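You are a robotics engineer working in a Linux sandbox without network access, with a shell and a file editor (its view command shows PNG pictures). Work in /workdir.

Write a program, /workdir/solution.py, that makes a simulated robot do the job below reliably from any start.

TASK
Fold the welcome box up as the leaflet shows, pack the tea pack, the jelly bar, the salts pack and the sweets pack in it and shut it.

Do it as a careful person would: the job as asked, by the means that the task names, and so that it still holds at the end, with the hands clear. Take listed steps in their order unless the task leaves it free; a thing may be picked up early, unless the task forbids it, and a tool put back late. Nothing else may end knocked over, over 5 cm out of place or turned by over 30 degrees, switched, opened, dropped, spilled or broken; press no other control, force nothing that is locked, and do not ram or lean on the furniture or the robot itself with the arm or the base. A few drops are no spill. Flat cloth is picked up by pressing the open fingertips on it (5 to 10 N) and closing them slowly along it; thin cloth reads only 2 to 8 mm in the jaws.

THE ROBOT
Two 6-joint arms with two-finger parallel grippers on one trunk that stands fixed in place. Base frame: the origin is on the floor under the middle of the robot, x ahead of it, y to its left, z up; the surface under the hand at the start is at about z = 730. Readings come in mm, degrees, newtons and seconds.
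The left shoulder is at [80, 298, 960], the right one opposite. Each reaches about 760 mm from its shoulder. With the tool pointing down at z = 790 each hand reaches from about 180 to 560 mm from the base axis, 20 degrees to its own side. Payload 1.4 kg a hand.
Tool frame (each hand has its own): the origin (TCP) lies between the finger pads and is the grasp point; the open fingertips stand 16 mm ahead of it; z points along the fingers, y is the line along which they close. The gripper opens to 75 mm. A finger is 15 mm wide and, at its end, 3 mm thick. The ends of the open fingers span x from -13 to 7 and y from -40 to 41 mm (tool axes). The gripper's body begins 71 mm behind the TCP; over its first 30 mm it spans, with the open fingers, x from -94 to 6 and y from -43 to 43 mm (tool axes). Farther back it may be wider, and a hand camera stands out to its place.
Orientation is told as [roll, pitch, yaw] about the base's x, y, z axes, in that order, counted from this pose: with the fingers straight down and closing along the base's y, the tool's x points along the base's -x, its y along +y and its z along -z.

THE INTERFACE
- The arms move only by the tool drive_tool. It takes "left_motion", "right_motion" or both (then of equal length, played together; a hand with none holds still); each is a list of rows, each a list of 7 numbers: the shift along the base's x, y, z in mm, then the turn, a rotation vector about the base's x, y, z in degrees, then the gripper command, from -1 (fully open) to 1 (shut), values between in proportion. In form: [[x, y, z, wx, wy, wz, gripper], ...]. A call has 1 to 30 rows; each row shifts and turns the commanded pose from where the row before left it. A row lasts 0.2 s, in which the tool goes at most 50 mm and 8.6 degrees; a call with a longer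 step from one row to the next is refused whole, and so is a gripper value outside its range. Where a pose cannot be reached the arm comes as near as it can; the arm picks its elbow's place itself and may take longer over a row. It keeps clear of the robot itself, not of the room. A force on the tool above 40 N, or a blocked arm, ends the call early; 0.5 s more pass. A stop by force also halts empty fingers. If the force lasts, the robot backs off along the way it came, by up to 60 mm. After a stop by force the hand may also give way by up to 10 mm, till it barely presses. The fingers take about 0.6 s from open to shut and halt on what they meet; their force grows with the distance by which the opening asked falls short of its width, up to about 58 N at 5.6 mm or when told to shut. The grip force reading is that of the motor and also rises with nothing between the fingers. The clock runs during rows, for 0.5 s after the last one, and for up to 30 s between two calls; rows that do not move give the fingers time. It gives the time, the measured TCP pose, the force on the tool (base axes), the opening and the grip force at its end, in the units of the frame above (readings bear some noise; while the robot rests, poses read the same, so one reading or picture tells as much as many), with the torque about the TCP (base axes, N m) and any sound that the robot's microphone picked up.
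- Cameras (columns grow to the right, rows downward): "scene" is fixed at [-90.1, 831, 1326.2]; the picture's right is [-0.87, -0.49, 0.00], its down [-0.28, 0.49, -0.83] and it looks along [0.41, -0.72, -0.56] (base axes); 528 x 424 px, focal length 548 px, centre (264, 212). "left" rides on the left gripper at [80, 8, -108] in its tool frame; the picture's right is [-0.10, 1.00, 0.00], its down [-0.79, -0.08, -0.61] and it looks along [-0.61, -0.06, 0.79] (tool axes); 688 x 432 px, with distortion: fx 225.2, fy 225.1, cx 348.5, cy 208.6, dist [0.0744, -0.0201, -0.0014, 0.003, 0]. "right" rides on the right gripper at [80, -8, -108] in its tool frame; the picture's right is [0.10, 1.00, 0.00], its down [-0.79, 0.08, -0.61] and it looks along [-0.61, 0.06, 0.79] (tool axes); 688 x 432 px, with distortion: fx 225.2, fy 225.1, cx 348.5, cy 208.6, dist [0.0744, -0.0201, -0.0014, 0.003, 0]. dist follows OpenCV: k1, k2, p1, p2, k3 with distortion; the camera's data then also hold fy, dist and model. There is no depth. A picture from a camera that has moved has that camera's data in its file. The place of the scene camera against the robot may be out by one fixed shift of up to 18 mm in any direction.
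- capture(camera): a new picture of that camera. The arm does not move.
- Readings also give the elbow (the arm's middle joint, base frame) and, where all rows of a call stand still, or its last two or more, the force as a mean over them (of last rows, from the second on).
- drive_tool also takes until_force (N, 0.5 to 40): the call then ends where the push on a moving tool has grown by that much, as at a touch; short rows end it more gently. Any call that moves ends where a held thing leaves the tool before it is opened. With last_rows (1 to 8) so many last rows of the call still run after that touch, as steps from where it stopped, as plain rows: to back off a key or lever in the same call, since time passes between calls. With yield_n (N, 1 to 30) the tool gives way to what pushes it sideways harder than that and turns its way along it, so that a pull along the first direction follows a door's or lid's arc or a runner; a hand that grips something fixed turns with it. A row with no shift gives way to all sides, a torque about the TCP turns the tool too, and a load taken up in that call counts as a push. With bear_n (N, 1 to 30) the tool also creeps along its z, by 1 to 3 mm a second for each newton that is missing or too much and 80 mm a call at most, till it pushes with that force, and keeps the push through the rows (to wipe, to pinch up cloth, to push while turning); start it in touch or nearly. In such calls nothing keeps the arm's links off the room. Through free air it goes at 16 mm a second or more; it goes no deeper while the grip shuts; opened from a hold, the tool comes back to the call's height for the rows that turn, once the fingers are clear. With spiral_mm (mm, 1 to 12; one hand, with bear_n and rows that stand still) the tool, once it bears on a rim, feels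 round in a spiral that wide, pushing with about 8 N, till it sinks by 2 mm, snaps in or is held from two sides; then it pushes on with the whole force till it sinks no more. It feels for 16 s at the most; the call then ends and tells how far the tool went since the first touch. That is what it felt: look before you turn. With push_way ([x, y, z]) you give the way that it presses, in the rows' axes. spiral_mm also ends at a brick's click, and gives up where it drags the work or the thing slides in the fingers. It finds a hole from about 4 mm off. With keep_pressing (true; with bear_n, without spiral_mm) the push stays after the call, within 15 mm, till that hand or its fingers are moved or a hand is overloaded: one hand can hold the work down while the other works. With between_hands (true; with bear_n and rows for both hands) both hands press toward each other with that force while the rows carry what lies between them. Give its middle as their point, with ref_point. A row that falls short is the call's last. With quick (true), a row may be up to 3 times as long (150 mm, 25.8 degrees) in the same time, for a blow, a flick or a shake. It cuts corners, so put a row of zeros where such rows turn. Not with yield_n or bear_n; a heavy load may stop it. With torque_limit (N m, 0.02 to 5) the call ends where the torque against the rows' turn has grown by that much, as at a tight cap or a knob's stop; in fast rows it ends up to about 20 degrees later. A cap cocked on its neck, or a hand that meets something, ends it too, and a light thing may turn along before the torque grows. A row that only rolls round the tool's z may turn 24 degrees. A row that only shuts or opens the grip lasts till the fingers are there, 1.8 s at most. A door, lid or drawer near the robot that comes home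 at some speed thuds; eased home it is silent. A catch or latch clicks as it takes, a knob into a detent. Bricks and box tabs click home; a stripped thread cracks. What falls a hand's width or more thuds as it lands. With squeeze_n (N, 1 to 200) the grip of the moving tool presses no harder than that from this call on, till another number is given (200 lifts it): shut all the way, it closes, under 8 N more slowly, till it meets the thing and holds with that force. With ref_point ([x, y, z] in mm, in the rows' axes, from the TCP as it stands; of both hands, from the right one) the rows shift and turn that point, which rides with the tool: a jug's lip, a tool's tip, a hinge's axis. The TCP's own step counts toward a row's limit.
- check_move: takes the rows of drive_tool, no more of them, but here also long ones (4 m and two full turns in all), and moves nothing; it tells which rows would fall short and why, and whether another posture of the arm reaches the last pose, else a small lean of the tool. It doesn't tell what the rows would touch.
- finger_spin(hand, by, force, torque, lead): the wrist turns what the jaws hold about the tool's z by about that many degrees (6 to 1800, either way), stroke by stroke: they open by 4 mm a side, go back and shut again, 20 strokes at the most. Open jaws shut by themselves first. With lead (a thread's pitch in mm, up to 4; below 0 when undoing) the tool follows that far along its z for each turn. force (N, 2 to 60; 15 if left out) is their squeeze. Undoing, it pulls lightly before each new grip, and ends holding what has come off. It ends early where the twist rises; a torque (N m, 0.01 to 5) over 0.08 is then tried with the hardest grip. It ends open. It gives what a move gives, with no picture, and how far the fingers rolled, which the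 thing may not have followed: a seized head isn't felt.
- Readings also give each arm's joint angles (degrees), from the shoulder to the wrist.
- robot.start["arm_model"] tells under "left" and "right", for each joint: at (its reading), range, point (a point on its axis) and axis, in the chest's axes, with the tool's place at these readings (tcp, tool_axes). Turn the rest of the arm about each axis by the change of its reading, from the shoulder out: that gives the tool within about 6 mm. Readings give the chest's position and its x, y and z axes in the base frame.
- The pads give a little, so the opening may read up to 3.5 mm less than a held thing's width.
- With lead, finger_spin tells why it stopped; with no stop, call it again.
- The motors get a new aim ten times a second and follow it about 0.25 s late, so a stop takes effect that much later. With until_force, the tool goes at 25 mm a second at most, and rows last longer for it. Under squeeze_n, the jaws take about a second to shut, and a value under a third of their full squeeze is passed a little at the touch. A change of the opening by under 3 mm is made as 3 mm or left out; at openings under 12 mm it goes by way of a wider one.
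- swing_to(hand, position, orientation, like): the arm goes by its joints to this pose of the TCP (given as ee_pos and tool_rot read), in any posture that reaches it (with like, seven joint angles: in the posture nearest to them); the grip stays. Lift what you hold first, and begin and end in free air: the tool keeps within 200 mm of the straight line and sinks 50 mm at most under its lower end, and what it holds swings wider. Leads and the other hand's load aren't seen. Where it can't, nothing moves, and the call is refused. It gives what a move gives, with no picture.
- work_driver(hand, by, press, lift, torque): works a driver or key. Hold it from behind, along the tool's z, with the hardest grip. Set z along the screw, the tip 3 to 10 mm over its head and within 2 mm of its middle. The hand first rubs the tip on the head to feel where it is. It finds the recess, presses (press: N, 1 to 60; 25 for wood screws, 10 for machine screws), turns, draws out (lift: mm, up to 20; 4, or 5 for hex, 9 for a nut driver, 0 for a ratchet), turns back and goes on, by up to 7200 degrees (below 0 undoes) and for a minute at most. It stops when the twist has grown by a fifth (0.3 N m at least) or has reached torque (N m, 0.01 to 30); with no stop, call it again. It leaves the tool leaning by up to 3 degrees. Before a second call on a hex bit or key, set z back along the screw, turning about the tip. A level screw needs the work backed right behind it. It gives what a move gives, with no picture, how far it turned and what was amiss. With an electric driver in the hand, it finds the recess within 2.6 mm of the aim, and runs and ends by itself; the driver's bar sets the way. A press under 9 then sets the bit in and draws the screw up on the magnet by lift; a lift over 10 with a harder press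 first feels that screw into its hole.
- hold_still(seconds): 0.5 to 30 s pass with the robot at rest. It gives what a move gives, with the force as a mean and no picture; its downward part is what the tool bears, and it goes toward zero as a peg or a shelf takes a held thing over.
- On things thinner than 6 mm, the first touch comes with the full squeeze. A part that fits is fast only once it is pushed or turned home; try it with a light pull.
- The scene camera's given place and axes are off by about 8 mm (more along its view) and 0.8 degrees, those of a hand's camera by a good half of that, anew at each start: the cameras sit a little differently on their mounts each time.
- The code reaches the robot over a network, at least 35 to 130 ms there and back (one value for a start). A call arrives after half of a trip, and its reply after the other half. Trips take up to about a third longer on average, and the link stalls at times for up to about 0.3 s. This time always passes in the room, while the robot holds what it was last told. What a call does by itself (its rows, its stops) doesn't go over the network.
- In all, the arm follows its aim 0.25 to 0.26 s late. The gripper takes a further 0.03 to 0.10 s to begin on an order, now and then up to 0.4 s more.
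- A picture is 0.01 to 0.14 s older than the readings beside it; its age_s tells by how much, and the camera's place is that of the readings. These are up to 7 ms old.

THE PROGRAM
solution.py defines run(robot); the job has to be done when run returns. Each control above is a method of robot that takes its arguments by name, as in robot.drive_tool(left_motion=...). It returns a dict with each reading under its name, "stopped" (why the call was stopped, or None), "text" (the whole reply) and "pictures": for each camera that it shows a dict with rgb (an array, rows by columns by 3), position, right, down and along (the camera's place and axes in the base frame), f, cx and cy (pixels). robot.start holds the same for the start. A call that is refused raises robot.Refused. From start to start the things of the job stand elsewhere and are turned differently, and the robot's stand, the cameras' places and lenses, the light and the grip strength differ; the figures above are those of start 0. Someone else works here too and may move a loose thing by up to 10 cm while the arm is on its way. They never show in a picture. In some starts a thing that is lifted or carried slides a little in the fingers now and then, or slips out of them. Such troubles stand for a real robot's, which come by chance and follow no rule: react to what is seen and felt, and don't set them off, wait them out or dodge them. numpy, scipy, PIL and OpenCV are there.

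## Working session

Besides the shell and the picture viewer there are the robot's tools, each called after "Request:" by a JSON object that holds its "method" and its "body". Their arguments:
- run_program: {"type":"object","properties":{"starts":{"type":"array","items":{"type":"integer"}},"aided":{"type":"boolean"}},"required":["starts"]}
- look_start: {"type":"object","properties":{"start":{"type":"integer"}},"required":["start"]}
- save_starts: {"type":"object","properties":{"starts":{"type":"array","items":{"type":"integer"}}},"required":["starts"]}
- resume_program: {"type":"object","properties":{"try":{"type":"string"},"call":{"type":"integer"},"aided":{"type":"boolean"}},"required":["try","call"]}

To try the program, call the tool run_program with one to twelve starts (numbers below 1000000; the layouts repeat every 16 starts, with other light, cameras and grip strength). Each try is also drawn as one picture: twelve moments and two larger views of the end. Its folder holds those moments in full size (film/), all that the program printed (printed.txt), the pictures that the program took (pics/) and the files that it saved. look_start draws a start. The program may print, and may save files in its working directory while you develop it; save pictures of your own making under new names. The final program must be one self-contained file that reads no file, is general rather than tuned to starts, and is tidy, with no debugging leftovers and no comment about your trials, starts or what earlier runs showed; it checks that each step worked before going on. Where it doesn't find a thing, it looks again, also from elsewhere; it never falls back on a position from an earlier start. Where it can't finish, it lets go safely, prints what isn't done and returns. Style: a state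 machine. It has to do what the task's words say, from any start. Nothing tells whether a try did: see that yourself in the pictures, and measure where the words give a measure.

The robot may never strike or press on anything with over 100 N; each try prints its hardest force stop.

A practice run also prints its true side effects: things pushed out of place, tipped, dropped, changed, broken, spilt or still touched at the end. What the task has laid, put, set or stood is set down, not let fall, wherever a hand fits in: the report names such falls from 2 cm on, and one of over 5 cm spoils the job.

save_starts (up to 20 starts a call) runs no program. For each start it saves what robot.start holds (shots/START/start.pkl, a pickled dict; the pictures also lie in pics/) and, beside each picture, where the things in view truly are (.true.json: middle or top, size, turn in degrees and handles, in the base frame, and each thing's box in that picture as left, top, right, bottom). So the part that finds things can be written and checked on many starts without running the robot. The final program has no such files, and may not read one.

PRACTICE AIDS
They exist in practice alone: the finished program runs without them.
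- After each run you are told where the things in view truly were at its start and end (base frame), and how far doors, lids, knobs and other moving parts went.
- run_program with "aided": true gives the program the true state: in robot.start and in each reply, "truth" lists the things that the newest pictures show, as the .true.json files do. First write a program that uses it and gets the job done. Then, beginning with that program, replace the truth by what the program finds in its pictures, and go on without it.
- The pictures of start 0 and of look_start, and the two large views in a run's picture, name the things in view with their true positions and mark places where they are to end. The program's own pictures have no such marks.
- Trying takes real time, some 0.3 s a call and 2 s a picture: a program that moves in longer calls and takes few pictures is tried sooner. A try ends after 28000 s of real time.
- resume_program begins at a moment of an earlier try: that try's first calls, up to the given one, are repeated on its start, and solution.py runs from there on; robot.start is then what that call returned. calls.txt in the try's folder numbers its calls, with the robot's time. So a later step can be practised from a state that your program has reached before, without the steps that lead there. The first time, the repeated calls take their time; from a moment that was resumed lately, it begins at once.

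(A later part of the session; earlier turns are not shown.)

```bash
cd /workdir; cat w/steps2.py
```

```text
from aid import *
from steps import pos,holder,press,edge_h,BACK,wait,relocate,shift_pack,drag
MID=vec(-1,0,14.5)
def hull(w):
    P=[(x,s*(w/2+t),z) for s in(1,-1) for x,t,z in((6.5,3,14.5),(-8.5,3,14.5),(6.5,22,-60),(-55,22,-60))]
    P+=[(x,y,z) for x in(6,-94) for y in(-43,43) for z in(-71,-101)]
    P+=[(80+x,y,-108+z) for x in(-15,15) for y in(-26,26) for z in(-15,15)]
    P+=[(-44+45*cosd(a),45*sind(a),z) for a in range(0,360,45) for z in(-150,-210)]
    return np.array(P)
def low(g):
    z=(g.tcp+hull(g.width)@g.frame.T)[:,2]-730; return [round(z[a:b].min()) for a,b in((0,8),(8,16),(16,24),(24,40))]
def feas(H,s,goals):
    poses,w=H.plan(s,goals); arm=H.arms[s]; rows=[]
    for a,b in zip([(*arm.told,0)]+poses,poses): rows.append([*(b[0]-a[0]),*turn_vector(b[1]@a[1].T),-1])
    try: t=H.robot.check_move(**{NAME[s]+'_motion':np.array(rows).tolist()})['text']
    except H.robot.Refused as e: t=str(e)
    return f'w{w:.0f} '+t[:420].replace('\n',' ')
def park(H,s,w=60): H.move({s:H.at(s,(-10,215,130),attitude(0,10,0,10),w)})
def catch(H,s,name,p,C,w=60):
    p=vec(*p,0)
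    def G(an,inw,z,y,pt,lam,C=0,D=0,w=w,al=0):
        return H.at(s,p+X*(al+(15 if an is BACK else 0))-Y*inw+z*Z,attitude(y,pt,0,lam),w,1,push=-C*Y-D*Z,anchor=an)
    H.move({s:G(BACK,-10,30,-10,-6,5)}); tlook(H,s)
    H.move({s:[G(BACK,-10,0,-10,-6,5),G(BACK,-10,0,-10,-6,5,0,2),G(BACK,-2,0,-10,-6,5,0,2),G(BACK,0,0,-10,-6,5,C,2),G(BACK,0,3,-10,-6,5,C),G(BACK,0,8,-10,10,5,C),G(BACK,0,10,-10,25,5,C)]},speed=60); h=edge_h(H,name)
    H.move({s:[G(BACK,0,10,4,25,5,C),G(TIP,0,0,4,25,8,C,1.5)]},speed=60); print('catch',name,f'{h:.1f} {edge_h(H,name):.1f}')
    return G
def on_ear(H,s,end,a,e,beta,c,u,v,w=0,back=0,f=0,finger=0):
    r=vec(end*cosd(a),0,sind(a)); n=vec(-end*sind(a),0,cosd(a)); eh=Y*cosd(e)+n*sind(e)
    z=-(cosd(beta)*eh+sind(beta)*r); x=c*(sind(beta)*eh-cosd(beta)*r)
    return H.at(s,vec(56*end,90.5,.8)+u*r+v*eh-back*z,np.array([x,np.cross(z,x),z]).T,w,finger,push=-f*Z,anchor=MID)
def carry(H,to,n):
    """yields k/n while moving the believed place to (x,y,yaw)"""
    p0=H.belief.place.copy()
    for k in range(1,n+1):
        if to is not None: H.belief.place[:]=p0+(vec(to[0],to[1],p0[2],to[2])-p0)*k/n
        yield k/n
def lift(H,s,end,to,beta=35,top=86,e=33,u=28,v=17):
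    o=-s; name=cname(('back ear' if end>0 else 'front ear',s)); pt=-end*beta
    G=catch(H,s,name,(74 if end>0 else -89,140.5),5); an=BACK if end>0 else TIP
    H.move({s:[G(TIP,3,0,0,15,30,3,1.5),G(TIP,15,0,0,8,90-e,2,1.5)]},speed=70)
    H.move({s:[G(an,22,1,0,pt/2,90-e,1,1),G(an,30,3,0,pt,90-e,.5,.5)]},speed=70)
    A=lambda a,w=0,back=0,f=0,finger=0: on_ear(H,s,end,a,e,beta,end,u,v,w,back,f,finger)
    H.move({s:[A(3,w,finger=1) for w in(45,30,15,0)]},speed=25,rest=2)
    H.move({s:A(20)},speed=60)
    g=H.goal[o]; H.move({o:[g.shifted(),g.shifted((0,0,70))]},speed=120); park(H,o)
    H.move({s:[A(20+(top-20)*k,f=1.5*k) for k in carry(H,to,5)]},speed=70,spin=30); wait(H,3); print('peak',H.robot.ang())
    H.move({s:[A(a) for a in np.linspace(top,top*.55,3)]},spin=30)
    H.move({s:[A(top*.55,30),A(top*.55,30,50)]}); relocate(H,s); print('rest',H.robot.ang())
def over(H,s,end,a0,a1,to,beta=40,u=26,v=-5,hold=4):
    A=lambda a,w=0,back=0,f=0: on_ear(H,s,end,a,0,beta,1,u,v,w,back,f)
    B=lambda w,back=0: on_ear(H,s,end,a0,8,beta,1,u,v,w,back)
    H.move({s:B(40,70)}); tlook(H,s)
    H.move({s:B(40)},speed=80); H.move({s:B(0)},rest=1)
    H.move({s:[A(a0+(90-a0)*k,f=k) for k in carry(H,to,3)]},speed=80,spin=30)
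    print(feas(H,s,[A(a,f=3) for a in range(100,161,10)]))
    H.move({s:[A(a,f=np.interp(a,[90,150],[1,3])) for a in np.linspace(90,a1,5)[1:]]},speed=80,spin=30)
    wait(H,hold); print('peak',H.robot.ang())
    H.move({s:[A(a) for a in np.linspace(a1,a1*.57,4)]},spin=35)
    H.move({s:[A(a1*.57,40),A(a1*.57,40,70)]}); relocate(H,s); print('rest',H.robot.ang())
def lift(H,s,end,to,top=86,e=33,u=28,v=17):
    o=-s; name=cname(('back ear' if end>0 else 'front ear',s)); b0=0 if end>0 else 25
    G=catch(H,s,name,(76 if end>0 else -89,140.5),5)
    H.move({s:[G(TIP,3,0,0,15,30,3,1.5),G(TIP,15,0,0,5+b0/3,90-e,2,1.5),G(TIP,27,1,0,b0,90-e,1,1)]},speed=70)
    def A(a,w=0,back=0,f=0,finger=0,t=0):
        g=on_ear(H,s,end,a,e,np.interp(a,[0,40],[b0,35]),end,u,v,w,back,f,finger)
        g.push=g.push+H.at(s,Z,np.eye(3),0,push=t*vec(-end*sind(a),0,cosd(a))).push; return g
    H.move({s:[A(0,w,finger=end) for w in(45,30,15,4)]},speed=25,rest=1)
    H.move({s:[A(a,4,t=.5+a/16) for a in(10,20,30,40)]},speed=60)
    H.move({s:[A(40,0,t=3),A(40,0)]},speed=60)
    g=H.goal[o]; H.move({o:[g.shifted(),g.shifted((0,0,70))]},speed=120); park(H,o)
    H.move({s:[A(40+(top-40)*k,f=1.5*k) for k in carry(H,to,3)]},speed=70,spin=30); wait(H,3); print('peak',H.robot.ang())
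    H.move({s:[A(a) for a in np.linspace(top,top*.55,3)]},spin=30)
    H.move({s:[A(top*.55,30),A(top*.55,30,50)]}); relocate(H,s); print('rest',H.robot.ang())
def over(H,s,end,a0,a1,to,to2,beta=44,u=31,v=23,hold=4):
    A=lambda a,w=0,back=0,f=0,e=-3: on_ear(H,s,end,a,e,beta,1,u,v,w,back,f)
    print(feas(H,s,[A(a0,60,70,e=8),A(a0,60,e=8)]))
    H.move({s:A(a0,60,70,e=8)}); tlook(H,s)
    H.move({s:A(a0,60,e=8)},speed=80); H.move({s:[A(a0,w,e=8) for w in(40,20,0)]},rest=1)
    H.move({s:[A(a0+(100-a0)*k,f=k) for k in carry(H,to,3)]},speed=80,spin=30)
    print(feas(H,s,[A(a,f=3) for a in range(110,161,10)]))
    H.move({s:[A(a,f=np.interp(a,[90,150],[1,3])) for a in np.linspace(100,a1,5)[1:]]},speed=80,spin=30)
    wait(H,hold); print('peak',H.robot.ang())
    H.move({s:[A(a) for a in np.linspace(a1,100,4)]},spin=35)
    H.move({s:[A(100+(a1*.56-100)*k) for k in carry(H,to2,2)]},speed=80,spin=30)
    H.move({s:[A(a1*.56,40),A(a1*.56,40,70)]}); relocate(H,s); print('rest',H.robot.ang())
def fork(H,s,end,b1,e=33,u=30,v=17):
    o=-s; name=cname(('back ear' if end>0 else 'front ear',s)); b0=0 if end>0 else 25
    G=catch(H,s,name,(78 if end>0 else -91,140.5),5)
    H.move({s:[G(TIP,3,0,0,15,30,3,1.5),G(TIP,15,0,0,5+b0/3,90-e,2,1.5),G(TIP,27,1,0,b0,90-e,1,1)]},speed=70)
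    def A(a,w=0,finger=0,t=0):
        g=on_ear(H,s,end,a,e,np.interp(a,[0,42],[b0,b1]),end,u,v,w,0,0,finger)
        g.push=H.at(s,Z,np.eye(3),0,push=t*vec(-end*sind(a),0,cosd(a))).push; return g
    H.move({s:[A(0,w,finger=end) for w in(45,30,15,4)]},speed=25,rest=1)
    H.move({s:[A(a,4,t=.5+a/13) for a in(10,20,30,42)]},speed=60,rest=2)
    H.move({s:[A(42,0,t=3.5),A(42,0)]},speed=60)
    g=H.goal[o]; H.move({o:[g.shifted(),g.shifted((0,0,70))]},speed=120); park(H,o)
def roll_over(H,s,end,a0,e0,a1,to,to2,beta=44,u=30,v=17,hold=4):
    A=lambda a,w=0,back=0,f=0,e=-3: on_ear(H,s,end,a,e,beta,1,u,v,w,back,f)
    for k in carry(H,to,3): H.move({s:A(a0+(100-a0)*k,f=1.5*k,e=np.interp(k,[0,.7],[e0,-4]))},speed=80,spin=30)
    print(feas(H,s,[A(a,f=3) for a in range(110,161,10)]))
    for aa in np.array_split(np.linspace(100,a1,5)[1:],2): H.move({s:[A(a,f=np.interp(a,[90,150],[1,3])) for a in aa]},speed=80,spin=30)
    wait(H,hold); print('peak',H.robot.ang())
    H.move({s:[A(a) for a in np.linspace(a1,100,4)]},spin=35)
    H.move({s:[A(100+(a1*.54-100)*k) for k in carry(H,to2,2)]},speed=80,spin=30)
    H.move({s:[A(a1*.54,30),A(a1*.54,30,60)]}); relocate(H,s); print('rest',H.robot.ang())
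def back_wall(H,s):
    fork(H,s,1,44); roll_over(H,s,1,42,33,152,(395,0,18),(385,0,15))
def front_wall(H,s):
    e,u,v,top=33,30,17,86
    fork(H,s,-1,37); A=lambda a,w=0,back=0,f=0: on_ear(H,s,-1,a,e,37,-1,u,v,w,back,f)
    H.move({s:[A(42+(top-42)*k,f=1.5*k) for k in carry(H,(385,0,0),3)]},speed=70,spin=30); wait(H,3); print('peak',H.robot.ang())
    H.move({s:[A(top+(48-top)*k) for k in carry(H,(405,0,0),3)]},spin=30)
    H.move({s:[A(48,30),A(48,30,50)]}); relocate(H,s); print('rest',H.robot.ang()); mark(H,'f1')
    A=lambda w,back=0: on_ear(H,s,-1,58,12,44,1,30,17,w,back)
    print(feas(H,s,[A(50,70),A(50)]))
    H.move({s:A(50,70)}); tlook(H,s)
    H.move({s:A(50)},speed=80); H.move({s:[A(w) for w in(30,15,0)]},rest=1)
    roll_over(H,s,-1,58,12,152,(370,0,-12),(380,0,0))
def release(H,o):
    g=H.goal[o]; H.move({o:[g.shifted(),g.shifted((0,0,90))]},speed=120); park(H,o)
def hold_in(H,o,p=(-15,28),F=15,f=(0,0)):
    R=attitude(-90,25,0,8); H.move({o:H.at(o,(*p,110),R,0)}); tlook(H,o)
    H.move({o:[H.at(o,(*p,15),R,0),H.at(o,(*p,0),R,0),H.at(o,(*p,1.6),R,0,push=(*f,-F))]},speed=110)
def ear(H,s,end,top=145,u=17,rad=40,hold=2):
    a=H.belief.angle('back' if end>0 else 'front'); name=cname(('back ear' if end>0 else 'front ear',s))
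    r=vec(end*cosd(a),0,sind(a)); n=vec(-end*sind(a),0,cosd(a))
    def A(e,f=0,up=0,rad=rad):
        eh=Y*cosd(e)+n*sind(e); t=n*cosd(e)-Y*sind(e)
        R=attitude(-90,np.interp(e,[45,100],[52 if end>0 else 45,42]),20*end*cosd(max(e,0)))
        return H.at(s,vec(56*end,90.5,.8)+u*r+rad*eh-4*t+up*Z,R,0,push=f*t,anchor=BACK)
    F=lambda e: .3+e/75
    H.move({s:A(-25,0,35,80)}); H.move({s:[A(-25,0,3,70),A(-20)]},speed=80); H.settle(s)
    for ee in np.array_split(np.linspace(0,top,9),3): H.move({s:[A(e,F(e)) for e in ee]},speed=70)
    x=press(H,s,n*cosd(top)-Y*sind(top),1.5,2); wait(H,hold); pk=T(H,name,'FW','BW')
    H.move({s:[A(e) for e in np.linspace(top,top*.45,4)]+[A(top*.45,0,45,60)]},speed=100); print('ear',name,'extra',round(x),'peak',pk,'rest',H.robot.ang())
def raise_side(H,s,x=-15,r=48):
    G=catch(H,s,cname(('inner',s)),(x,209),4.5,w=70)
    H.move({s:[G(TIP,0,3,0,25,28,3.5),G(TIP,6,5,0,25,54,2)]},speed=70); H.move({s:[G(TIP,45,6,0,25,54,1)]},speed=70)
    def A(a,f=0,out=0):
        t=vec(0,-sind(a),cosd(a)); return H.at(s,vec(x,93+r*cosd(a)+out,r*sind(a))-1.5*t,attitude(0,25,0,np.interp(a,[25,90],[54,30])),70,1,push=f*t)
    for aa in((15,30,45),(60,75),(92,)): H.move({s:[A(a,.5+a/30) for a in aa]},speed=70)
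    press(H,s,-Y,1.5,2); wait(H,2); print('peak',H.robot.ang())
    H.move({s:[A(75),A(55),A(35),A(30,0,60)]},speed=110); tlook(H,s); print('rest',H.robot.ang())
def roll_side(H,s,x=-15):
    def A(outer,inner,f=(0,0,0)):
        d=vec(*outer)-vec(*inner); lean=np.degrees(np.arctan2(-d[1],d[0]))
        return H.at(s,vec(x,*outer),attitude(0,25,0,lean),np.linalg.norm(d),1,push=f)
    def W(a,r=40): return 93+r*cosd(a)+2*sind(a),r*sind(a)-2*cosd(a)
    def L(p,lean,w): return p[0]-w*cosd(lean),p[1]+w*sind(lean)
    H.move({s:[A((200,30),L((200,30),55,12)),A(W(30),L(W(30),55,12))]},speed=100)
    H.move({s:[A(W(a),L(W(a),55,w),(0,-a/35,0)) for a,w in((50,25),(70,42),(90,55))]},speed=70)
    for phis in((-55,-30),(0,25),(45,65),(80,90)):
        gs=[]
        for ph in phis:
            r=np.interp(ph,[-60,0,90],[36,40,43]); inner=(89.5-r*cosd(ph)-2*sind(ph),59-r*sind(ph))
            outer=(94,min(40,inner[1]-np.interp(ph,[25,70],[12,0])))
            gs.append(A(outer,inner,(0,-np.interp(ph,[-30,60,90],[4,2,0]),-np.interp(ph,[-55,0,60,90],[1,3,3,1]))))
        H.move({s:gs},speed=50,rest=1)
    g=H.goal[s]; H.move({s:g.shifted(width=0,push=-2*Z)},rest=3); print('pinched',H.robot.ang())
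    H.move({s:[g.shifted(width=24),g.shifted((0,0,80),width=24)]},speed=100); tlook(H,s); print('rest',H.robot.ang())
def chain_point(a,phi,r,off=1.0):
    d=lambda t: vec(cosd(t),sind(t))
    return vec(93,.8)+57*d(a)+5*d(a+phi/2)+r*d(a+phi)+off*d(a+phi-90)
def roll_side(H,s,x=-15,a0=49,r=40):
    def A(p,lean,w,f=(0,0),pitch=25): return H.at(s,vec(x,*p),attitude(0,pitch,0,lean),w,-1,push=(0,*f))
    def K(a,phi,lean,w=None,f=0):
        p=chain_point(a,phi,r)
        if w is None: w=(94.5-p[0])/cosd(lean)
        return A(p,lean,w,f*vec(cosd(a+phi+90),sind(a+phi+90)))
    g=H.goal[s]; H.move({s:[A((205,85),55,70),A((215,55),58,0)]})
    H.move({s:[A(chain_point(a0,0,r,14),58,0)]},speed=100)
    H.move({s:[K(a0+10,8,58,0,.3),K(72,22,55,10,.6)]},speed=70)
    H.move({s:[K(84,40,48,35,1),K(90,62,36,52,1.3)]},speed=70)
    H.move({s:[K(90,78,28,None,1.5),K(90,95,18,None,1.5)]},speed=50)
    H.move({s:[K(90,112,9,None,1.5),K(90,130,2,None,1.2)]},speed=50)
    H.move({s:[K(90,145,0,None,1),K(90,160,0,None,.5)]},speed=40)
    H.move({s:[K(90,172,0)]},speed=30,rest=2)
    G=lambda w,z=19: H.at(s,vec(x,90.5,z),attitude(0,25,0,0),w)
    H.move({s:G(4)},rest=3); H.move({s:G(0)},rest=3); print('pinched',H.robot.ang())
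    H.move({s:G(24)},rest=2); H.move({s:G(24,100)},speed=100); tlook(H,s); print('rest',H.robot.ang())
def prefold(H,s,x=-15,r=17,top=132):
    G=catch(H,s,cname(('inner',s)),(x,209),4.5,w=70)
    H.move({s:[G(TIP,0,3,0,25,28,3.5),G(TIP,6,5,0,25,54,2)]},speed=70); H.move({s:[G(TIP,38,8,0,25,54,1)]},speed=70)
    def P(a,d,w=0,finger=0,f=0,back=0):
        return H.at(s,vec(x,*chain_point(a,d-a,r+back,0)),attitude(0,25,0,90-d),w,finger,push=-f*Z)
    H.move({s:[P(4,36,w,1,f) for w,f in((45,0),(30,0),(15,.3),(0,.7))]},speed=25,rest=2)
    release(H,-s)
    print(feas(H,s,[P(8,d) for d in (60,90,110,120,130,140)]))
    H.move({s:[P(8,d,f=f) for d,f in((55,1),(75,1.5),(95,2))]},speed=70,spin=30)
    H.move({s:[P(10,d,f=f) for d,f in((115,2.5),(top,2.5))]},speed=70,spin=30); wait(H,3); print('peak',H.robot.ang())
    H.move({s:[P(a,top,f=f) for a,f in((35,1.5),(60,1))]},speed=70); wait(H,2); print('peak',H.robot.ang())
    H.move({s:[P(45,115),P(32,100)]},speed=70)
    H.move({s:[P(32,100,30),P(32,100,30,back=70)]}); relocate(H,s); print('rest',H.robot.ang())
def roll_side(H,s,x=-15,a0=30,r=42):
    def O(p,lean,w,f=(0,0)): return H.at(s,vec(x,*p),attitude(0,25,0,lean),w,1,push=(0,*f))
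    def W(a,r=48,off=1.5): return 93+r*cosd(a)+off*sind(a),r*sind(a)-off*cosd(a)
    def K(phi,z,f=0,y=94.5):
        p=chain_point(90,phi,r); d=vec(y,z)-p
        return O((y,z),np.degrees(np.arctan2(-d[1],d[0])),np.linalg.norm(d),f*vec(cosd(180+phi),sind(180+phi))+(-.8,0))
    H.move({s:[O((195,60),50,0),O((175,22),54,0),O(W(a0,42,10),54,0)]},speed=100)
    H.move({s:[O(W(a),54,0,(a-20)/50*vec(-sind(a),cosd(a))) for a in(40,55,70,82)]},speed=70)
    H.move({s:[O(W(84,50),54,w,(-1,0)) for w in(25,55)]},speed=50)
    H.move({s:[K(65,46,.3),K(85,44,.7),K(100,40,1)]},speed=50)
    H.move({s:[K(115,34,1.3),K(130,29,1.3)]},speed=50)
    H.move({s:[K(145,24,1),K(160,20,.5)]},speed=40)
    G=lambda w,z=19: H.at(s,vec(x,90.5,z),attitude(0,25,0,0),w)
    H.move({s:G(12)},speed=30,rest=2)
    H.move({s:G(0)},rest=4); print('pinched',H.robot.ang())
    H.move({s:G(24)},rest=2); H.move({s:G(24,100)},speed=100); tlook(H,s); print('rest',H.robot.ang())
def chain_pt(a,t,i,r,off=1.0):
    d=lambda t: vec(cosd(t),sind(t))
    return vec(93,.8)+57*d(a)+5*d(a+t)+r*d(a+t+i)+off*d(a+t+i-90)
def roll_side(H,s,x=-15,a0=45,r=45):
    def A(p,lean,w,f=(0,0),pitch=25): return H.at(s,vec(x,*p),attitude(0,pitch,0,lean),w,-1,push=(0,*f))
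    def K(a,t,i,lean,w=None,f=0,r=r):
        p=chain_pt(a,t,i,r)
        if w is None: w=(94.5-p[0])/cosd(lean)
        return A(p,lean,w,f*vec(cosd(a+t+i+90),sind(a+t+i+90)))
    H.move({s:[A((205,85),55,70),A((215,55),58,0)]})
    H.move({s:[A(chain_pt(a0,0,0,r,14),58,0)]},speed=100)
    H.move({s:[K(a0+10,0,0,58,0,.3),K(72,2,2,55,0,.6),K(88,5,4,50,0,1)]},speed=70)
    for k in ((98,12,10,45,10,2),(100,25,12,42,25,2.5),(98,42,12,36,45,2.5),(95,60,12,28,55,2.5),(92,75,16,18,None,2.5)):
        H.move({s:K(*k)},speed=50)
    for k in ((90,78,32,8,None,2.5,43),(90,78,50,2,None,2.5,42),(90,80,66,0,None,2,41),(90,82,80,0,None,1,40)):
        H.move({s:K(*k)},speed=40)
    G=lambda w,z=19: H.at(s,vec(x,90.5,z),attitude(0,25,0,0),w)
    H.move({s:G(12)},speed=30,rest=2)
    H.move({s:G(0)},rest=4); print('pinched',H.robot.ang()); mark(H,'p')
    H.move({s:H.goal[s].shifted(push=-8*Z)},rest=4,speed=40); H.move({s:G(0)},speed=40)
    H.move({s:G(24)},rest=2); H.move({s:G(24,100)},speed=100); tlook(H,s); print('rest',H.robot.ang())
def nudge(H,s,end,top=94):
    a0=H.belief.angle('back' if end>0 else 'front'); r,y=(118,108) if end>0 else (44,68)
    def A(a,off=0,up=0,out=0):
        return H.at(s,vec(end*(56+r*cosd(a)+off),y+out,r*sind(a)+up),attitude(-90,40,end*(90-a)*.6),50,end,anchor=TIP)
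    g=A(a0,25,30,45) if end>0 else A(a0,15,45,20)
    H.move({s:[g,A(a0,25 if end>0 else 15)]})
    H.move({s:[A(a) for a in np.linspace(a0,top,3)]},speed=80,rest=2)
    H.move({s:[A(80,15),A(80,15,40,45)]}); print('nudge',H.robot.ang())
def raise_side(H,s,x=-15,r=48):
    G=catch(H,s,cname(('inner',s)),(x,209),4.5,w=70)
    H.move({s:[G(TIP,0,3,0,25,28,3.5),G(TIP,6,5,0,25,54,2)]},speed=70); H.move({s:[G(TIP,45,6,0,25,54,1)]},speed=70)
    def A(a,f=0,out=0):
        t=vec(0,-sind(a),cosd(a)); return H.at(s,vec(x,93+r*cosd(a)+out,r*sind(a))-1.5*t,attitude(0,25,0,np.interp(a,[25,90],[54,30])),70,1,push=f*t)
    H.move({s:[A(a,.5+a/50) for a in (15,30,45,60,75)]},speed=70,rest=4)
    H.move({s:[A(55),A(35),A(30,0,60)]},speed=110); tlook(H,s); print('rest',H.robot.ang())
def roll_side(H,s,x=-15,a0=36,r=45):
    def A(p,lean,w,f=(0,0),pitch=25): return H.at(s,vec(x,*p),attitude(0,pitch,0,lean),w,-1,push=(0,*f))
    def K(a,t,i,lean,w=None,f=0,r=r):
        p=chain_pt(a,t,i,r)
        if w is None: w=(94.5-p[0])/cosd(lean)
        return A(p,lean,w,f*vec(cosd(a+t+i+90),sind(a+t+i+90)))
    H.move({s:[A((215,85),55,70),A((220,45),58,0)]})
    H.move({s:[A(chain_pt(a0,0,0,r,14),58,0)]},speed=100)
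    H.move({s:[K(a0+15,0,0,58,0,.3),K(72,2,2,55,0,.6),K(88,5,4,50,0,1)]},speed=70)
    for k in ((93,12,10,45,10,2),(94,28,12,42,25,2.5),(93,45,12,36,45,2.5),(92,62,12,28,55,2.5),(91,75,16,18,None,2.5)):
        H.move({s:K(*k)},speed=50)
    for k in ((90,78,32,8,None,2.5,43),(90,78,50,2,None,2.5,42),(90,80,66,0,None,2,41),(90,82,80,0,None,1,40)):
        H.move({s:K(*k)},speed=40)
        if np.linalg.norm(H.miss(s))>20: raise Trouble('jam')
    G=lambda w,z=19: H.at(s,vec(x,90.5,z),attitude(0,25,0,0),w)
    H.move({s:G(12)},speed=30,rest=2)
    H.move({s:G(0)},rest=4); print('pinched',H.robot.ang()); mark(H,'p')
    H.move({s:H.goal[s].shifted(push=-8*Z)},rest=4,speed=40); H.move({s:G(0)},speed=40)
    H.move({s:G(24)},rest=2); H.move({s:G(24,100)},speed=100); tlook(H,s); print('rest',H.robot.ang())
def hold_in(H,o,p=(-15,28),F=15,f=(0,0),out=8):
    R=attitude(-90,25,0,out); H.move({o:H.at(o,(*p,110),R,0)}); tlook(H,o)
    H.move({o:[H.at(o,(*p,25),R,0)]},speed=130); H.move({o:[H.at(o,(*p,0),R,0),H.at(o,(*p,1.6),R,0,push=(*f,-F))]},speed=80)
def brace(H,o,y=93):
    R=attitude(-90,12); A=lambda w,z,f=0: H.at(o,(0,y,z),R,w,push=-f*Z,anchor=MID)
    H.move({o:[A(75,130),A(75,85)]}); tlook(H,o)
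    H.move({o:A(75,62)},speed=70); H.settle(o,1)
    H.move({o:A(75,57,3)},speed=40,rest=1)
    for w,z,f in((62,55,4),(50,52,5),(38,48,6),(32,45,8)): H.move({o:A(w,z,f)},speed=40,rest=1)
def ear(H,s,end,top=146,u=26,rad=38,hold=2):
    a=H.belief.angle('back' if end>0 else 'front'); name=cname(('back ear' if end>0 else 'front ear',s))
    r=vec(end*cosd(a),0,sind(a)); n=vec(-end*sind(a),0,cosd(a))
    def A(e,f=0,up=0,rad=rad):
        eh=Y*cosd(e)+n*sind(e); t=n*cosd(e)-Y*sind(e)
        R=attitude(-90,np.interp(e,[45,100],[45,40]),end*np.interp(e,[0,140],[6,-14]))
        return H.at(s,vec(56*end,90.5,.8)+u*r+rad*eh-4*t+up*Z,R,0,push=f*t,anchor=BACK)
    F=lambda e: .3+e/75
    H.move({s:A(-25,0,45,85)}); H.move({s:[A(-25,0,8,70),A(-30,0,4)]},speed=80)
    for ee in np.array_split(np.linspace(0,top,9),2): H.move({s:[A(e,F(e)) for e in ee]},speed=70)
    x=press(H,s,n*cosd(top)-Y*sind(top),1.5,2); wait(H,hold); pk=T(H,name,'FW','BW')
    H.move({s:[A(e) for e in np.linspace(top,top*.45,4)]+[A(top*.45,0,45,60)]},speed=100); print('ear',name,'extra',round(x),'peak',pk,'rest',H.robot.ang())
def ear(H,s,end,top=146,u=27,rad=38,hold=2):
    a=H.belief.angle('back' if end>0 else 'front'); name=cname(('back ear' if end>0 else 'front ear',s))
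    r=vec(end*cosd(a),0,sind(a)); n=vec(-end*sind(a),0,cosd(a))
    def A(e,f=0,up=0,rad=rad):
        eh=Y*cosd(e)+n*sind(e); t=n*cosd(e)-Y*sind(e); p=vec(56*end,90.5,.8)+u*r+rad*eh+up*Z
        if end>0: return H.at(s,p-(3+4*abs(cosd(e)))*t,attitude(0,np.interp(e,[0,90],[28,34]),0,np.interp(e,[20,140],[46,18])),0,push=f*t,anchor=MID)
        return H.at(s,p-4*t,attitude(-90,np.interp(e,[45,100],[45,40]),np.interp(e,[0,140],[-10,14])),0,push=f*t,anchor=BACK)
    F=lambda e: .3+e/75
    H.move({s:A(-15,0,45,95)}); H.move({s:[A(-20,0,8,70),A(-25,0,4)]},speed=80)
    for ee in np.array_split(np.linspace(0,top,9),2): H.move({s:[A(e,F(e)) for e in ee]},speed=70)
    x=press(H,s,n*cosd(top)-Y*sind(top),1.5,2); wait(H,hold); pk=T(H,name,'FW','BW')
    H.move({s:[A(e) for e in np.linspace(top,top*.45,4)]+[A(top*.45,0,10,55).shifted(s*35*turn(H.belief.place[3]*Z)[:,1]+25*Z)]},speed=100); print('ear',name,'extra',round(x),'peak',pk,'rest',H.robot.ang())
def drag(H,x,y,yaw,F=4,spot=(-10,125),R=attitude(0,25,0,8)):
    b=H.belief
    H.move({s:[H.at(s,(*spot,90),R,0),H.at(s,(*spot,25),R,0)] for s in SIDES}); H.move({s:[H.at(s,(*spot,0),R,0),H.at(s,(*spot,1),R,0,push=-F*Z)] for s in SIDES},speed=80)
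    e0={s:H.miss(s) for s in SIDES}
    p0=b.place.copy(); d=vec(x,y,p0[2],yaw)-p0; paths={s:[] for s in SIDES}; st={s:H.goal[s].point for s in SIDES}
    for k in (.33,.66,1):
        b.place[:]=p0+k*d
        for s in SIDES:
            g=H.at(s,(*spot,1),R,0,push=-F*Z); u=g.point-st[s]; g.push=g.push+.45*F*u/max(np.linalg.norm(u),5); paths[s].append(g)
    H.move(paths,speed=80,rest=1); print('drag miss',[fm(H.miss(s)-e0[s]) for s in SIDES],H.robot.ang())
    g={s:H.goal[s] for s in SIDES}; H.move({s:g[s].shifted(-1.5*(H.miss(s)-e0[s])*(1,1,0),push=g[s].push) for s in SIDES},speed=80,rest=1); H.goal.update(g)
    print('drag miss',[fm(H.miss(s)-e0[s]) for s in SIDES],H.robot.ang())
    e=np.mean([H.miss(s)-e0[s] for s in SIDES],axis=0); b.place[:2]+=e[:2]; b.loosen(6,3)
    H.move({s:[H.at(s,(*spot,1),R,0),H.at(s,(spot[0],spot[1]+30,110),R,60)] for s in SIDES})
    relocate(H,*SIDES)
def side_park(H,s,z=90): H.move({s:H.at(s,(-10,215,z),attitude(0,10,0,10),70)})
def nudge_back(H,s,top=97):
    a0=H.belief.angle('back')
    def A(a,up=0):
        return H.at(s,vec(56+219*cosd(a),45,219*sind(a)+up),attitude(-90,25,np.interp(a,[50,95],[-32,-8])),70,1,anchor=vec(0,0,-10))
    H.move({s:[H.at(s,(0,130,260),attitude(-90,25,-10),70),A(90,45),A(a0,50),A(a0-7,25),A(a0-7)]})
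    H.move({s:[A(a) for a in np.linspace(a0,top,4)]},speed=130,rest=1)
    H.move({s:[A(80),A(78,50),H.at(s,(0,170,260),attitude(-90,25,-10),70)]}); print('nudge',H.robot.ang())
def straddle(H,o,y=28,F=15,out=0):
    R=attitude(-90,25,6,out); A=lambda x,z,f=0: H.at(o,(x,y,z),R,75,1,push=-f*Z)
    H.move({o:A(-20,110)}); tlook(H,o)
    H.move({o:[A(-20,22),A(14,12)]},speed=110); H.settle(o,1); H.move({o:[A(14,0),A(14,1.6,F)]},speed=80)
```

```bash
cd /workdir; cat src/a_geometry.py src/b_carton.py src/d_motion.py
```

```text
import cv2
import numpy as np
from scipy import ndimage
from scipy.spatial.transform import Rotation

LEFT, RIGHT = 1, -1
SIDES = (LEFT, RIGHT)
NAME = {LEFT: "left", RIGHT: "right"}
X, Y, Z = np.eye(3)
TOOL_DOWN = np.diag([-1.0, 1.0, -1.0])


class Trouble(Exception):
    """A step can't be finished."""


# ----------------------------------------------------------------------------- geometry

def vec(*values):
    return np.array(values, float)


def sind(angle):
    return np.sin(np.radians(angle))


def cosd(angle):
    return np.cos(np.radians(angle))


def wrap(angle, period=360.0):
    return (angle + period / 2) % period - period / 2


def turn(vector):
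    """Rotation matrix of a rotation vector in degrees."""
    return cv2.Rodrigues(np.radians(np.asarray(vector, float)))[0]


def turn_vector(matrix):
    return Rotation.from_matrix(matrix).as_rotvec(degrees=True)


def attitude(yaw=0.0, pitch=0.0, ahead=0.0, out=0.0):
    """Axes of the left tool: pitched toward its camera, turned by yaw, then leaning to +x and +y."""
    return turn((-out, ahead, 0)) @ turn(yaw * Z) @ turn(-pitch * Y) @ TOOL_DOWN


# ----------------------------------------------------------------------------- arm

JOINTS = [0, 1, 3, 4, 5, 6]
OPEN = 75.0
TIP, SEEN_TIP = vec(6.5, 0, 14.5), vec(7, 0, 12.5)
STIFFNESS = np.radians(vec(80, 80, 80, 10, 10, 10)) * 1000


class Arm:
    """Kinematics of one arm, its latest readings and what it was last told."""

    def __init__(self, side, start):
        self.side, self.name = side, NAME[side]
        model, chest = start["arm_model"][self.name], np.array(start["chest position"])
        self.zero = np.array(model["at"])[JOINTS]
        self.limits = np.array(model["range"])[JOINTS]
        self.points = np.array(model["point"])[JOINTS] + chest
        axes = np.array(model["axis"])[JOINTS]
        self.axes = axes / np.linalg.norm(axes, axis=1)[:, None]
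        self.home = np.array(model["tcp"]) + chest
        self.home_axes = Rotation.from_matrix(np.array(model["tool_axes"]).T).as_matrix()
        self.read(start)
        self.told, self.told_width = self.pose, self.width

    def read(self, reply):
        self.joints = np.array(reply[self.name + "_joint angles"])[JOINTS]
        angles = Rotation.from_euler("xyz", reply[self.name + "_tool_rot"], degrees=True)
        self.pose = np.array(reply[self.name + "_ee_pos"]), angles.as_matrix() @ TOOL_DOWN
        self.force = np.array(reply[self.name + "_contact_force"])
        self.width = reply[self.name + "_gripper_width"]

    def chain(self, joints):
        """TCP, tool axes, and the axis and a point of each joint."""
        frame, shift, axes, points = np.eye(3), np.zeros(3), [], []
        for axis, point, angle in zip(self.axes, self.points, joints - self.zero):
            axes.append(frame @ axis)
            points.append(frame @ point + shift)
            frame = frame @ turn(axis * angle)
            shift = points[-1] - frame @ point
        return frame @ self.home + shift, frame @ self.home_axes, np.array(axes), np.array(points)

    def solve(self, tcp, frame, joints):
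        """Joint angles for a pose, from a nearby guess, and how far they miss it."""
        weight = vec(1, 1, 1, 3, 3, 3)
        for _ in range(40):
            at, at_frame, axes, points = self.chain(joints)
            miss = np.r_[tcp - at, turn_vector(frame @ at_frame.T)] * weight
            if np.abs(miss).max() < 0.1:
                break
            jac = np.vstack([np.radians(np.cross(axes, at - points)).T, axes.T]) * weight[:, None]
            step = np.linalg.solve(jac.T @ jac + 0.05 * np.eye(6), jac.T @ miss)
            joints = np.clip(joints + step * min(1, 20 / np.abs(step).max()), *self.limits.T)
        return joints, np.linalg.norm(miss)

    def sag_levers(self, joints):
        """Level distance (in units of 100 mm) of the hand's weight from each joint's axis."""
        tcp, frame, axes, points = self.chain(joints)
        return np.sum(np.cross(tcp + frame @ vec(-35, 0, -110) - points, -Z) * axes, axis=1) / 100


# ----------------------------------------------------------------------------- the carton

CARD = 1.6
BASE_X, BASE_Y, WALL = 56.0, 93.0, 57.0


def both_halves(half):
    return half + [(x, -y) for x, y in reversed(half)]


def die_line():
    """name: (parent, point on its crease, direction away from the crease, outline), all as lying flat.

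    The carton's frame lies in the middle of its base, x toward the lid and y to the left.
    """
    panels = {
        "base": (None, None, None, both_halves([(-56, 93), (56, 93)])),
        "front": ("base", (-56, 0), -X, both_halves([(-112.7, 11), (-112.7, 90.5), (-56, 90.5)])),
        "back": ("base", (56, 0), X, both_halves([(56, 90.5), (113, 90.5)])),
        "lid": ("back", (113, 0), X, both_halves([(113, 85), (222.6, 85)])),
        "tuck": ("lid", (222.6, 0), X, both_halves([(222.6, 80.3), (255, 80.3), (265, 77.6), (272.6, 70), (275.3, 60)])),
    }
    ear = [(58, 90.5), (61, 140.5), (95.7, 140.5), (109.7, 116), (111.7, 90.5)]
    for side in SIDES:
        for name, parent, crease, outline in (
            ("front ear", "front", 90.5, [(-x, y) for x, y in ear]),
            ("back ear", "back", 90.5, ear),
            ("wing", "lid", 85, [(116, 85), (117, 92), (121, 100), (128, 109), (140, 119.5), (161, 132.8),
                                 (202.3, 132.8), (219, 85)]),
            ("outer", "base", 93, [(-56, 93), (-56, 150), (56, 150), (56, 93)]),
            ("top", ("outer", side), 150, [(-53, 150), (-53, 155), (53, 155), (53, 150)]),
            ("inner", ("top", side), 155, [(-53, 155), (-50, 209), (-18, 209), (18, 209), (50, 209), (53, 155)]),
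        ):
            panels[name, side] = (parent, (0, side * crease), side * Y, [(x, side * y) for x, y in outline])
    return panels


PANELS = die_line()
CREASES = [name for name in PANELS if name != "base"]


def lineage(name):
    return [] if name == "base" else lineage(PANELS[name][0]) + [name]


def fold(place, angles):
    """Frame (axes, origin) of each panel, for a carton at place = (x, y, z, yaw)."""
    frames = {"base": (turn(place[3] * Z), place[:3])}
    for name, angle in zip(CREASES, angles):
        parent, point, away, _ = PANELS[name]
        axes, origin = frames[parent]
        point, bend = vec(*point, 0), turn(np.cross(away, Z) * angle)
        frames[name] = axes @ bend, origin + axes @ (point - bend @ point)
    return frames


def crease_line(frames, name):
    _, point, away, _ = PANELS[name]
    axes, origin = frames[name]
    return axes @ np.cross(away, Z), origin + axes @ vec(*point, 0)


def edge_samples(step=4.0):
    """Points along all edges: their panel, place, outward direction, and whether the edge is a cut one."""
    rows = []
    for index, (name, (_, _, _, outline)) in enumerate(PANELS.items()):
        corners = np.array(outline, float)
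        for a, b in zip(corners, np.roll(corners, -1, axis=0)):
            length = np.linalg.norm(b - a)
            along = (b - a) / length
            normal = vec(along[1], -along[0])
            normal *= np.sign(normal @ (a - corners.mean(axis=0)))
            for distance in np.arange(2.5, length - 2.4, step):
                point = a + along * distance
                if name == "front" and point[0] < -100 and abs(point[1]) < 13:
                    continue
                if name[0] == "inner" and abs(point[1]) > 208 and 16 < abs(point[0]) < 41:
                    continue
                rows.append((index, *point, *normal, 0))
    for x in (-37, -33, -29, -25, -21, 21, 25, 29, 33, 37):
        for side in SIDES:
            rows += [(0, x, side * 85, 0, side, 1), (0, x, side * 89.5, 0, -side, 1)]
    rows = np.array(rows)
    flat = np.zeros(len(rows))
    return rows[:, 0].astype(int), np.c_[rows[:, 1:3], flat], np.c_[rows[:, 3:5], flat], rows[:, 5] > 0


EDGE_PANEL, EDGE_POINT, EDGE_NORMAL, EDGE_SLOT = edge_samples()
MOVED_BY = np.array([[crease in lineage(name) for crease in CREASES] for name in PANELS])


def first_hit(frames, eye, points, skip=None):
    """How far along the rays from eye to points the nearest panel lies (1 = at the point, inf = none)."""
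    nearest = np.full(len(points), np.inf)
    for index, (name, (_, _, _, outline)) in enumerate(PANELS.items()):
        axes, origin = frames[name]
        start, rays = (eye - origin) @ axes, (points - eye) @ axes
        share = -start[2] / np.where(np.abs(rays[:, 2]) < 1e-9, 1e-9, rays[:, 2])
        spots = start[:2] + rays[:, :2] * share[:, None]
        corners = np.array(outline, float)
        sides = np.roll(corners, -1, axis=0) - corners
        offsets = spots[:, None] - corners
        sense = sides[:, 0] * offsets[..., 1] - sides[:, 1] * offsets[..., 0]
        inside = ((sense >= 0).all(axis=1) | (sense <= 0).all(axis=1)) & (share > 0)
        if skip is not None:
            inside &= skip != index
        nearest = np.where(inside, np.minimum(nearest, share), nearest)
    return nearest


# ----------------------------------------------------------------------------- moving

MIRROR = np.diag([1.0, -1.0, 1.0])
ROW_TIME, CALL_ROWS = 0.2, 30


class Goal:
    """Where a point of the tool (its anchor) truly is to be, and the force that it is to press with there."""

    def __init__(self, point, frame, width, anchor=TIP, push=(0, 0, 0)):
        self.point, self.frame, self.width = np.array(point, float), frame, width
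        self.anchor, self.push = np.array(anchor, float), np.array(push, float)

    @property
    def tcp(self):
        return self.point - self.frame @ self.anchor

    def shifted(self, by=(0, 0, 0), width=None, push=(0, 0, 0)):
        return Goal(self.point + by, self.frame, self.width if width is None else width, self.anchor, push)


class Hands:
    """Moves the arms to goals and keeps the belief up to date."""

    def __init__(self, robot):
        self.robot = robot
        self.arms = {side: Arm(side, robot.start) for side in SIDES}
        self.belief = Belief(self.arms, table=730.0)
        self.balance = {}
        self.goal = {side: self.here(side) for side in SIDES}

    def here(self, side, anchor=TIP):
        tcp, frame = self.belief.true_pose(side)
        return Goal(tcp + frame @ anchor, frame, self.arms[side].told_width, anchor)

    def at(self, side, point, frame, width, finger=0, push=(0, 0, 0), anchor=TIP):
        """A goal in the carton's frame (z from the table), given for the left hand and mirrored for the right."""
        place, flip = self.belief.place, np.eye(3) if side == LEFT else MIRROR
        axes = turn(place[3] * Z) @ flip
        return Goal(place[:3] + axes @ point - CARD / 2 * Z, axes @ frame @ flip, width,
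                    flip @ (anchor + finger * width / 2 * Y), axes @ push)

    def local(self, side, point):
        """The inverse of at, for a point."""
        place = self.belief.place
        return (point - place[:3] + CARD / 2 * Z) @ turn(place[3] * Z) * vec(1, side, 1)

    def plan(self, side, goals):
        """The poses that the arm has to be told for these goals, and the worst miss among them."""
        arm, poses, worst = self.arms[side], [], 0.0
        joints = arm.joints
        for goal in goals:
            true, miss = arm.solve(goal.tcp, goal.frame, joints)
            joints = true - self.belief.joint_error(side, true - self.belief.joint_error(side, true))
            _, _, axes, pivots = arm.chain(true)
            told = joints + np.cross(axes, goal.point - pivots) @ goal.push / STIFFNESS
            worst = max(worst, miss + 3 * np.abs(told - np.clip(told, *arm.limits.T)).max())
            poses.append((*arm.chain(told)[:2], goal.width))
        return poses, worst

    def reaches(self, side, *goals):
        return self.plan(side, goals)[1] < 1

    def move(self, paths, speed=180.0, spin=42.0, rest=0, **options):
        """Play paths = {side: goal or goals}; paths of equal length keep in step."""
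        paths = {side: path if isinstance(path, list) else [path] for side, path in paths.items()}
        legs = {}
        for side, path in paths.items():
            poses, arm = self.plan(side, path)[0], self.arms[side]
            legs[side] = [(b[0] - a[0], turn_vector(b[1] @ a[1].T), a[2], b[2])
                          for a, b in zip([(*arm.told, arm.told_width)] + poses, poses)]
        counts = {side: [int(np.ceil(max(np.linalg.norm(leg[0]) / speed, np.linalg.norm(leg[1]) / spin,
                                         abs(leg[3] - leg[2]) / 125, 0.01) / ROW_TIME)) for leg in legs[side]]
                  for side in paths}
        if len({len(path) for path in paths.values()}) == 1:
            counts = dict.fromkeys(paths, np.max(list(counts.values()), axis=0))
        rows = {side: [[*(shift / count), *(rotation / count), 1 - 2 * np.clip(width / OPEN, 0, 1)]
                       for (shift, rotation, _, width), count in zip(legs[side], counts[side]) for _ in range(count)]
                for side in paths}
        length = max(map(len, rows.values())) + rest
        for side in paths:
            rows[side] += [[0.0] * 6 + rows[side][-1][6:]] * (length - len(rows[side]))
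            self.goal[side] = paths[side][-1]
        for first in range(0, length, CALL_ROWS):
            if not self.drive({side: rows[side][first:first + CALL_ROWS] for side in paths}, options):
                return False
        return True

    def drive(self, rows, options):
        """One call of drive_tool; False if it was stopped or fell short."""
        motions = {NAME[side] + "_motion": np.array(rows[side], float).tolist() for side in rows}
        reply = self.note(self.robot.drive_tool(**motions, **options))
        for side, arm in self.arms.items():
            for row in rows.get(side, []):
                arm.told = arm.told[0] + row[:3], turn(row[3:6]) @ arm.told[1]
                arm.told_width = (1 - row[6]) * OPEN / 2
        lost = [side for side in SIDES if reply["stopped"] or NAME[side] + " hand out of reach" in reply["text"]]
        for side in lost:
            self.regain(side)
        return not lost

    def note(self, reply):
        for arm in self.arms.values():
            arm.read(reply)
        self.reply = reply
        return reply

    def regain(self, side):
        """After a stop the commanded pose is unknown: come free, and give the arm its pose anew."""
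        arm = self.arms[side]
        row = [*(-12 * arm.pose[1][:, 2]), 0, 0, 0, 1 - 2 * arm.told_width / OPEN]
        self.note(self.robot.drive_tool(**{arm.name + "_motion": np.array([row] * 2).tolist()}))
        arm.told = arm.pose
        try:
            self.note(self.robot.swing_to(hand=arm.name, position=self.reply[arm.name + "_ee_pos"],
                                          orientation=self.reply[arm.name + "_tool_rot"],
                                          like=self.reply[arm.name + "_joint angles"]))
        except self.robot.Refused:
            pass
        self.goal[side] = self.here(side)

    def miss(self, side):
        """Where the anchor of the latest goal truly is, from that goal."""
        return self.here(side, self.goal[side].anchor).point - self.goal[side].point

    def settle(self, side, tolerance=1.5):
        """Make up for what friction in the joints has left of the way."""
        goal, extra = self.goal[side], np.zeros(3)
        for _ in range(2):
            miss = self.miss(side)
            if np.linalg.norm(miss) < tolerance:
                break
            extra -= miss
            self.move({side: goal.shifted(extra)})
            self.goal[side] = goal

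    def picture(self, side):
        data = self.robot.capture(camera=NAME[side])["pictures"][NAME[side]]
        picture = Picture(data, self.balance.get(side))
        self.belief.aim(side, picture)
        return picture

    def look(self, side):
        """Take a picture and learn from it where the hand and the carton are."""
        picture = self.picture(side)
        picture.agree, picture.total = self.belief.fit(side, picture)
        if self.arms[side].width > 40 and picture.agree > 40:
            self.belief.fit_fingertips(side, picture)
        if side not in self.balance and picture.agree > 100:
            floor = np.array([(x, y, 0) for x in range(-45, 46, 10) for y in range(-75, 76, 10)])
            floor = floor @ turn(self.belief.place[3] * Z).T + self.belief.place[:3]
            pixels = picture.project(floor[picture.shows(floor) & ~self.belief.behind_hands(picture, floor)])
            if len(pixels) > 30:
                gains = BROWN / np.median([sample(picture.raw[..., k], pixels) for k in range(3)], axis=1)
                self.balance[side] = gains / gains[1]
        return picture
```

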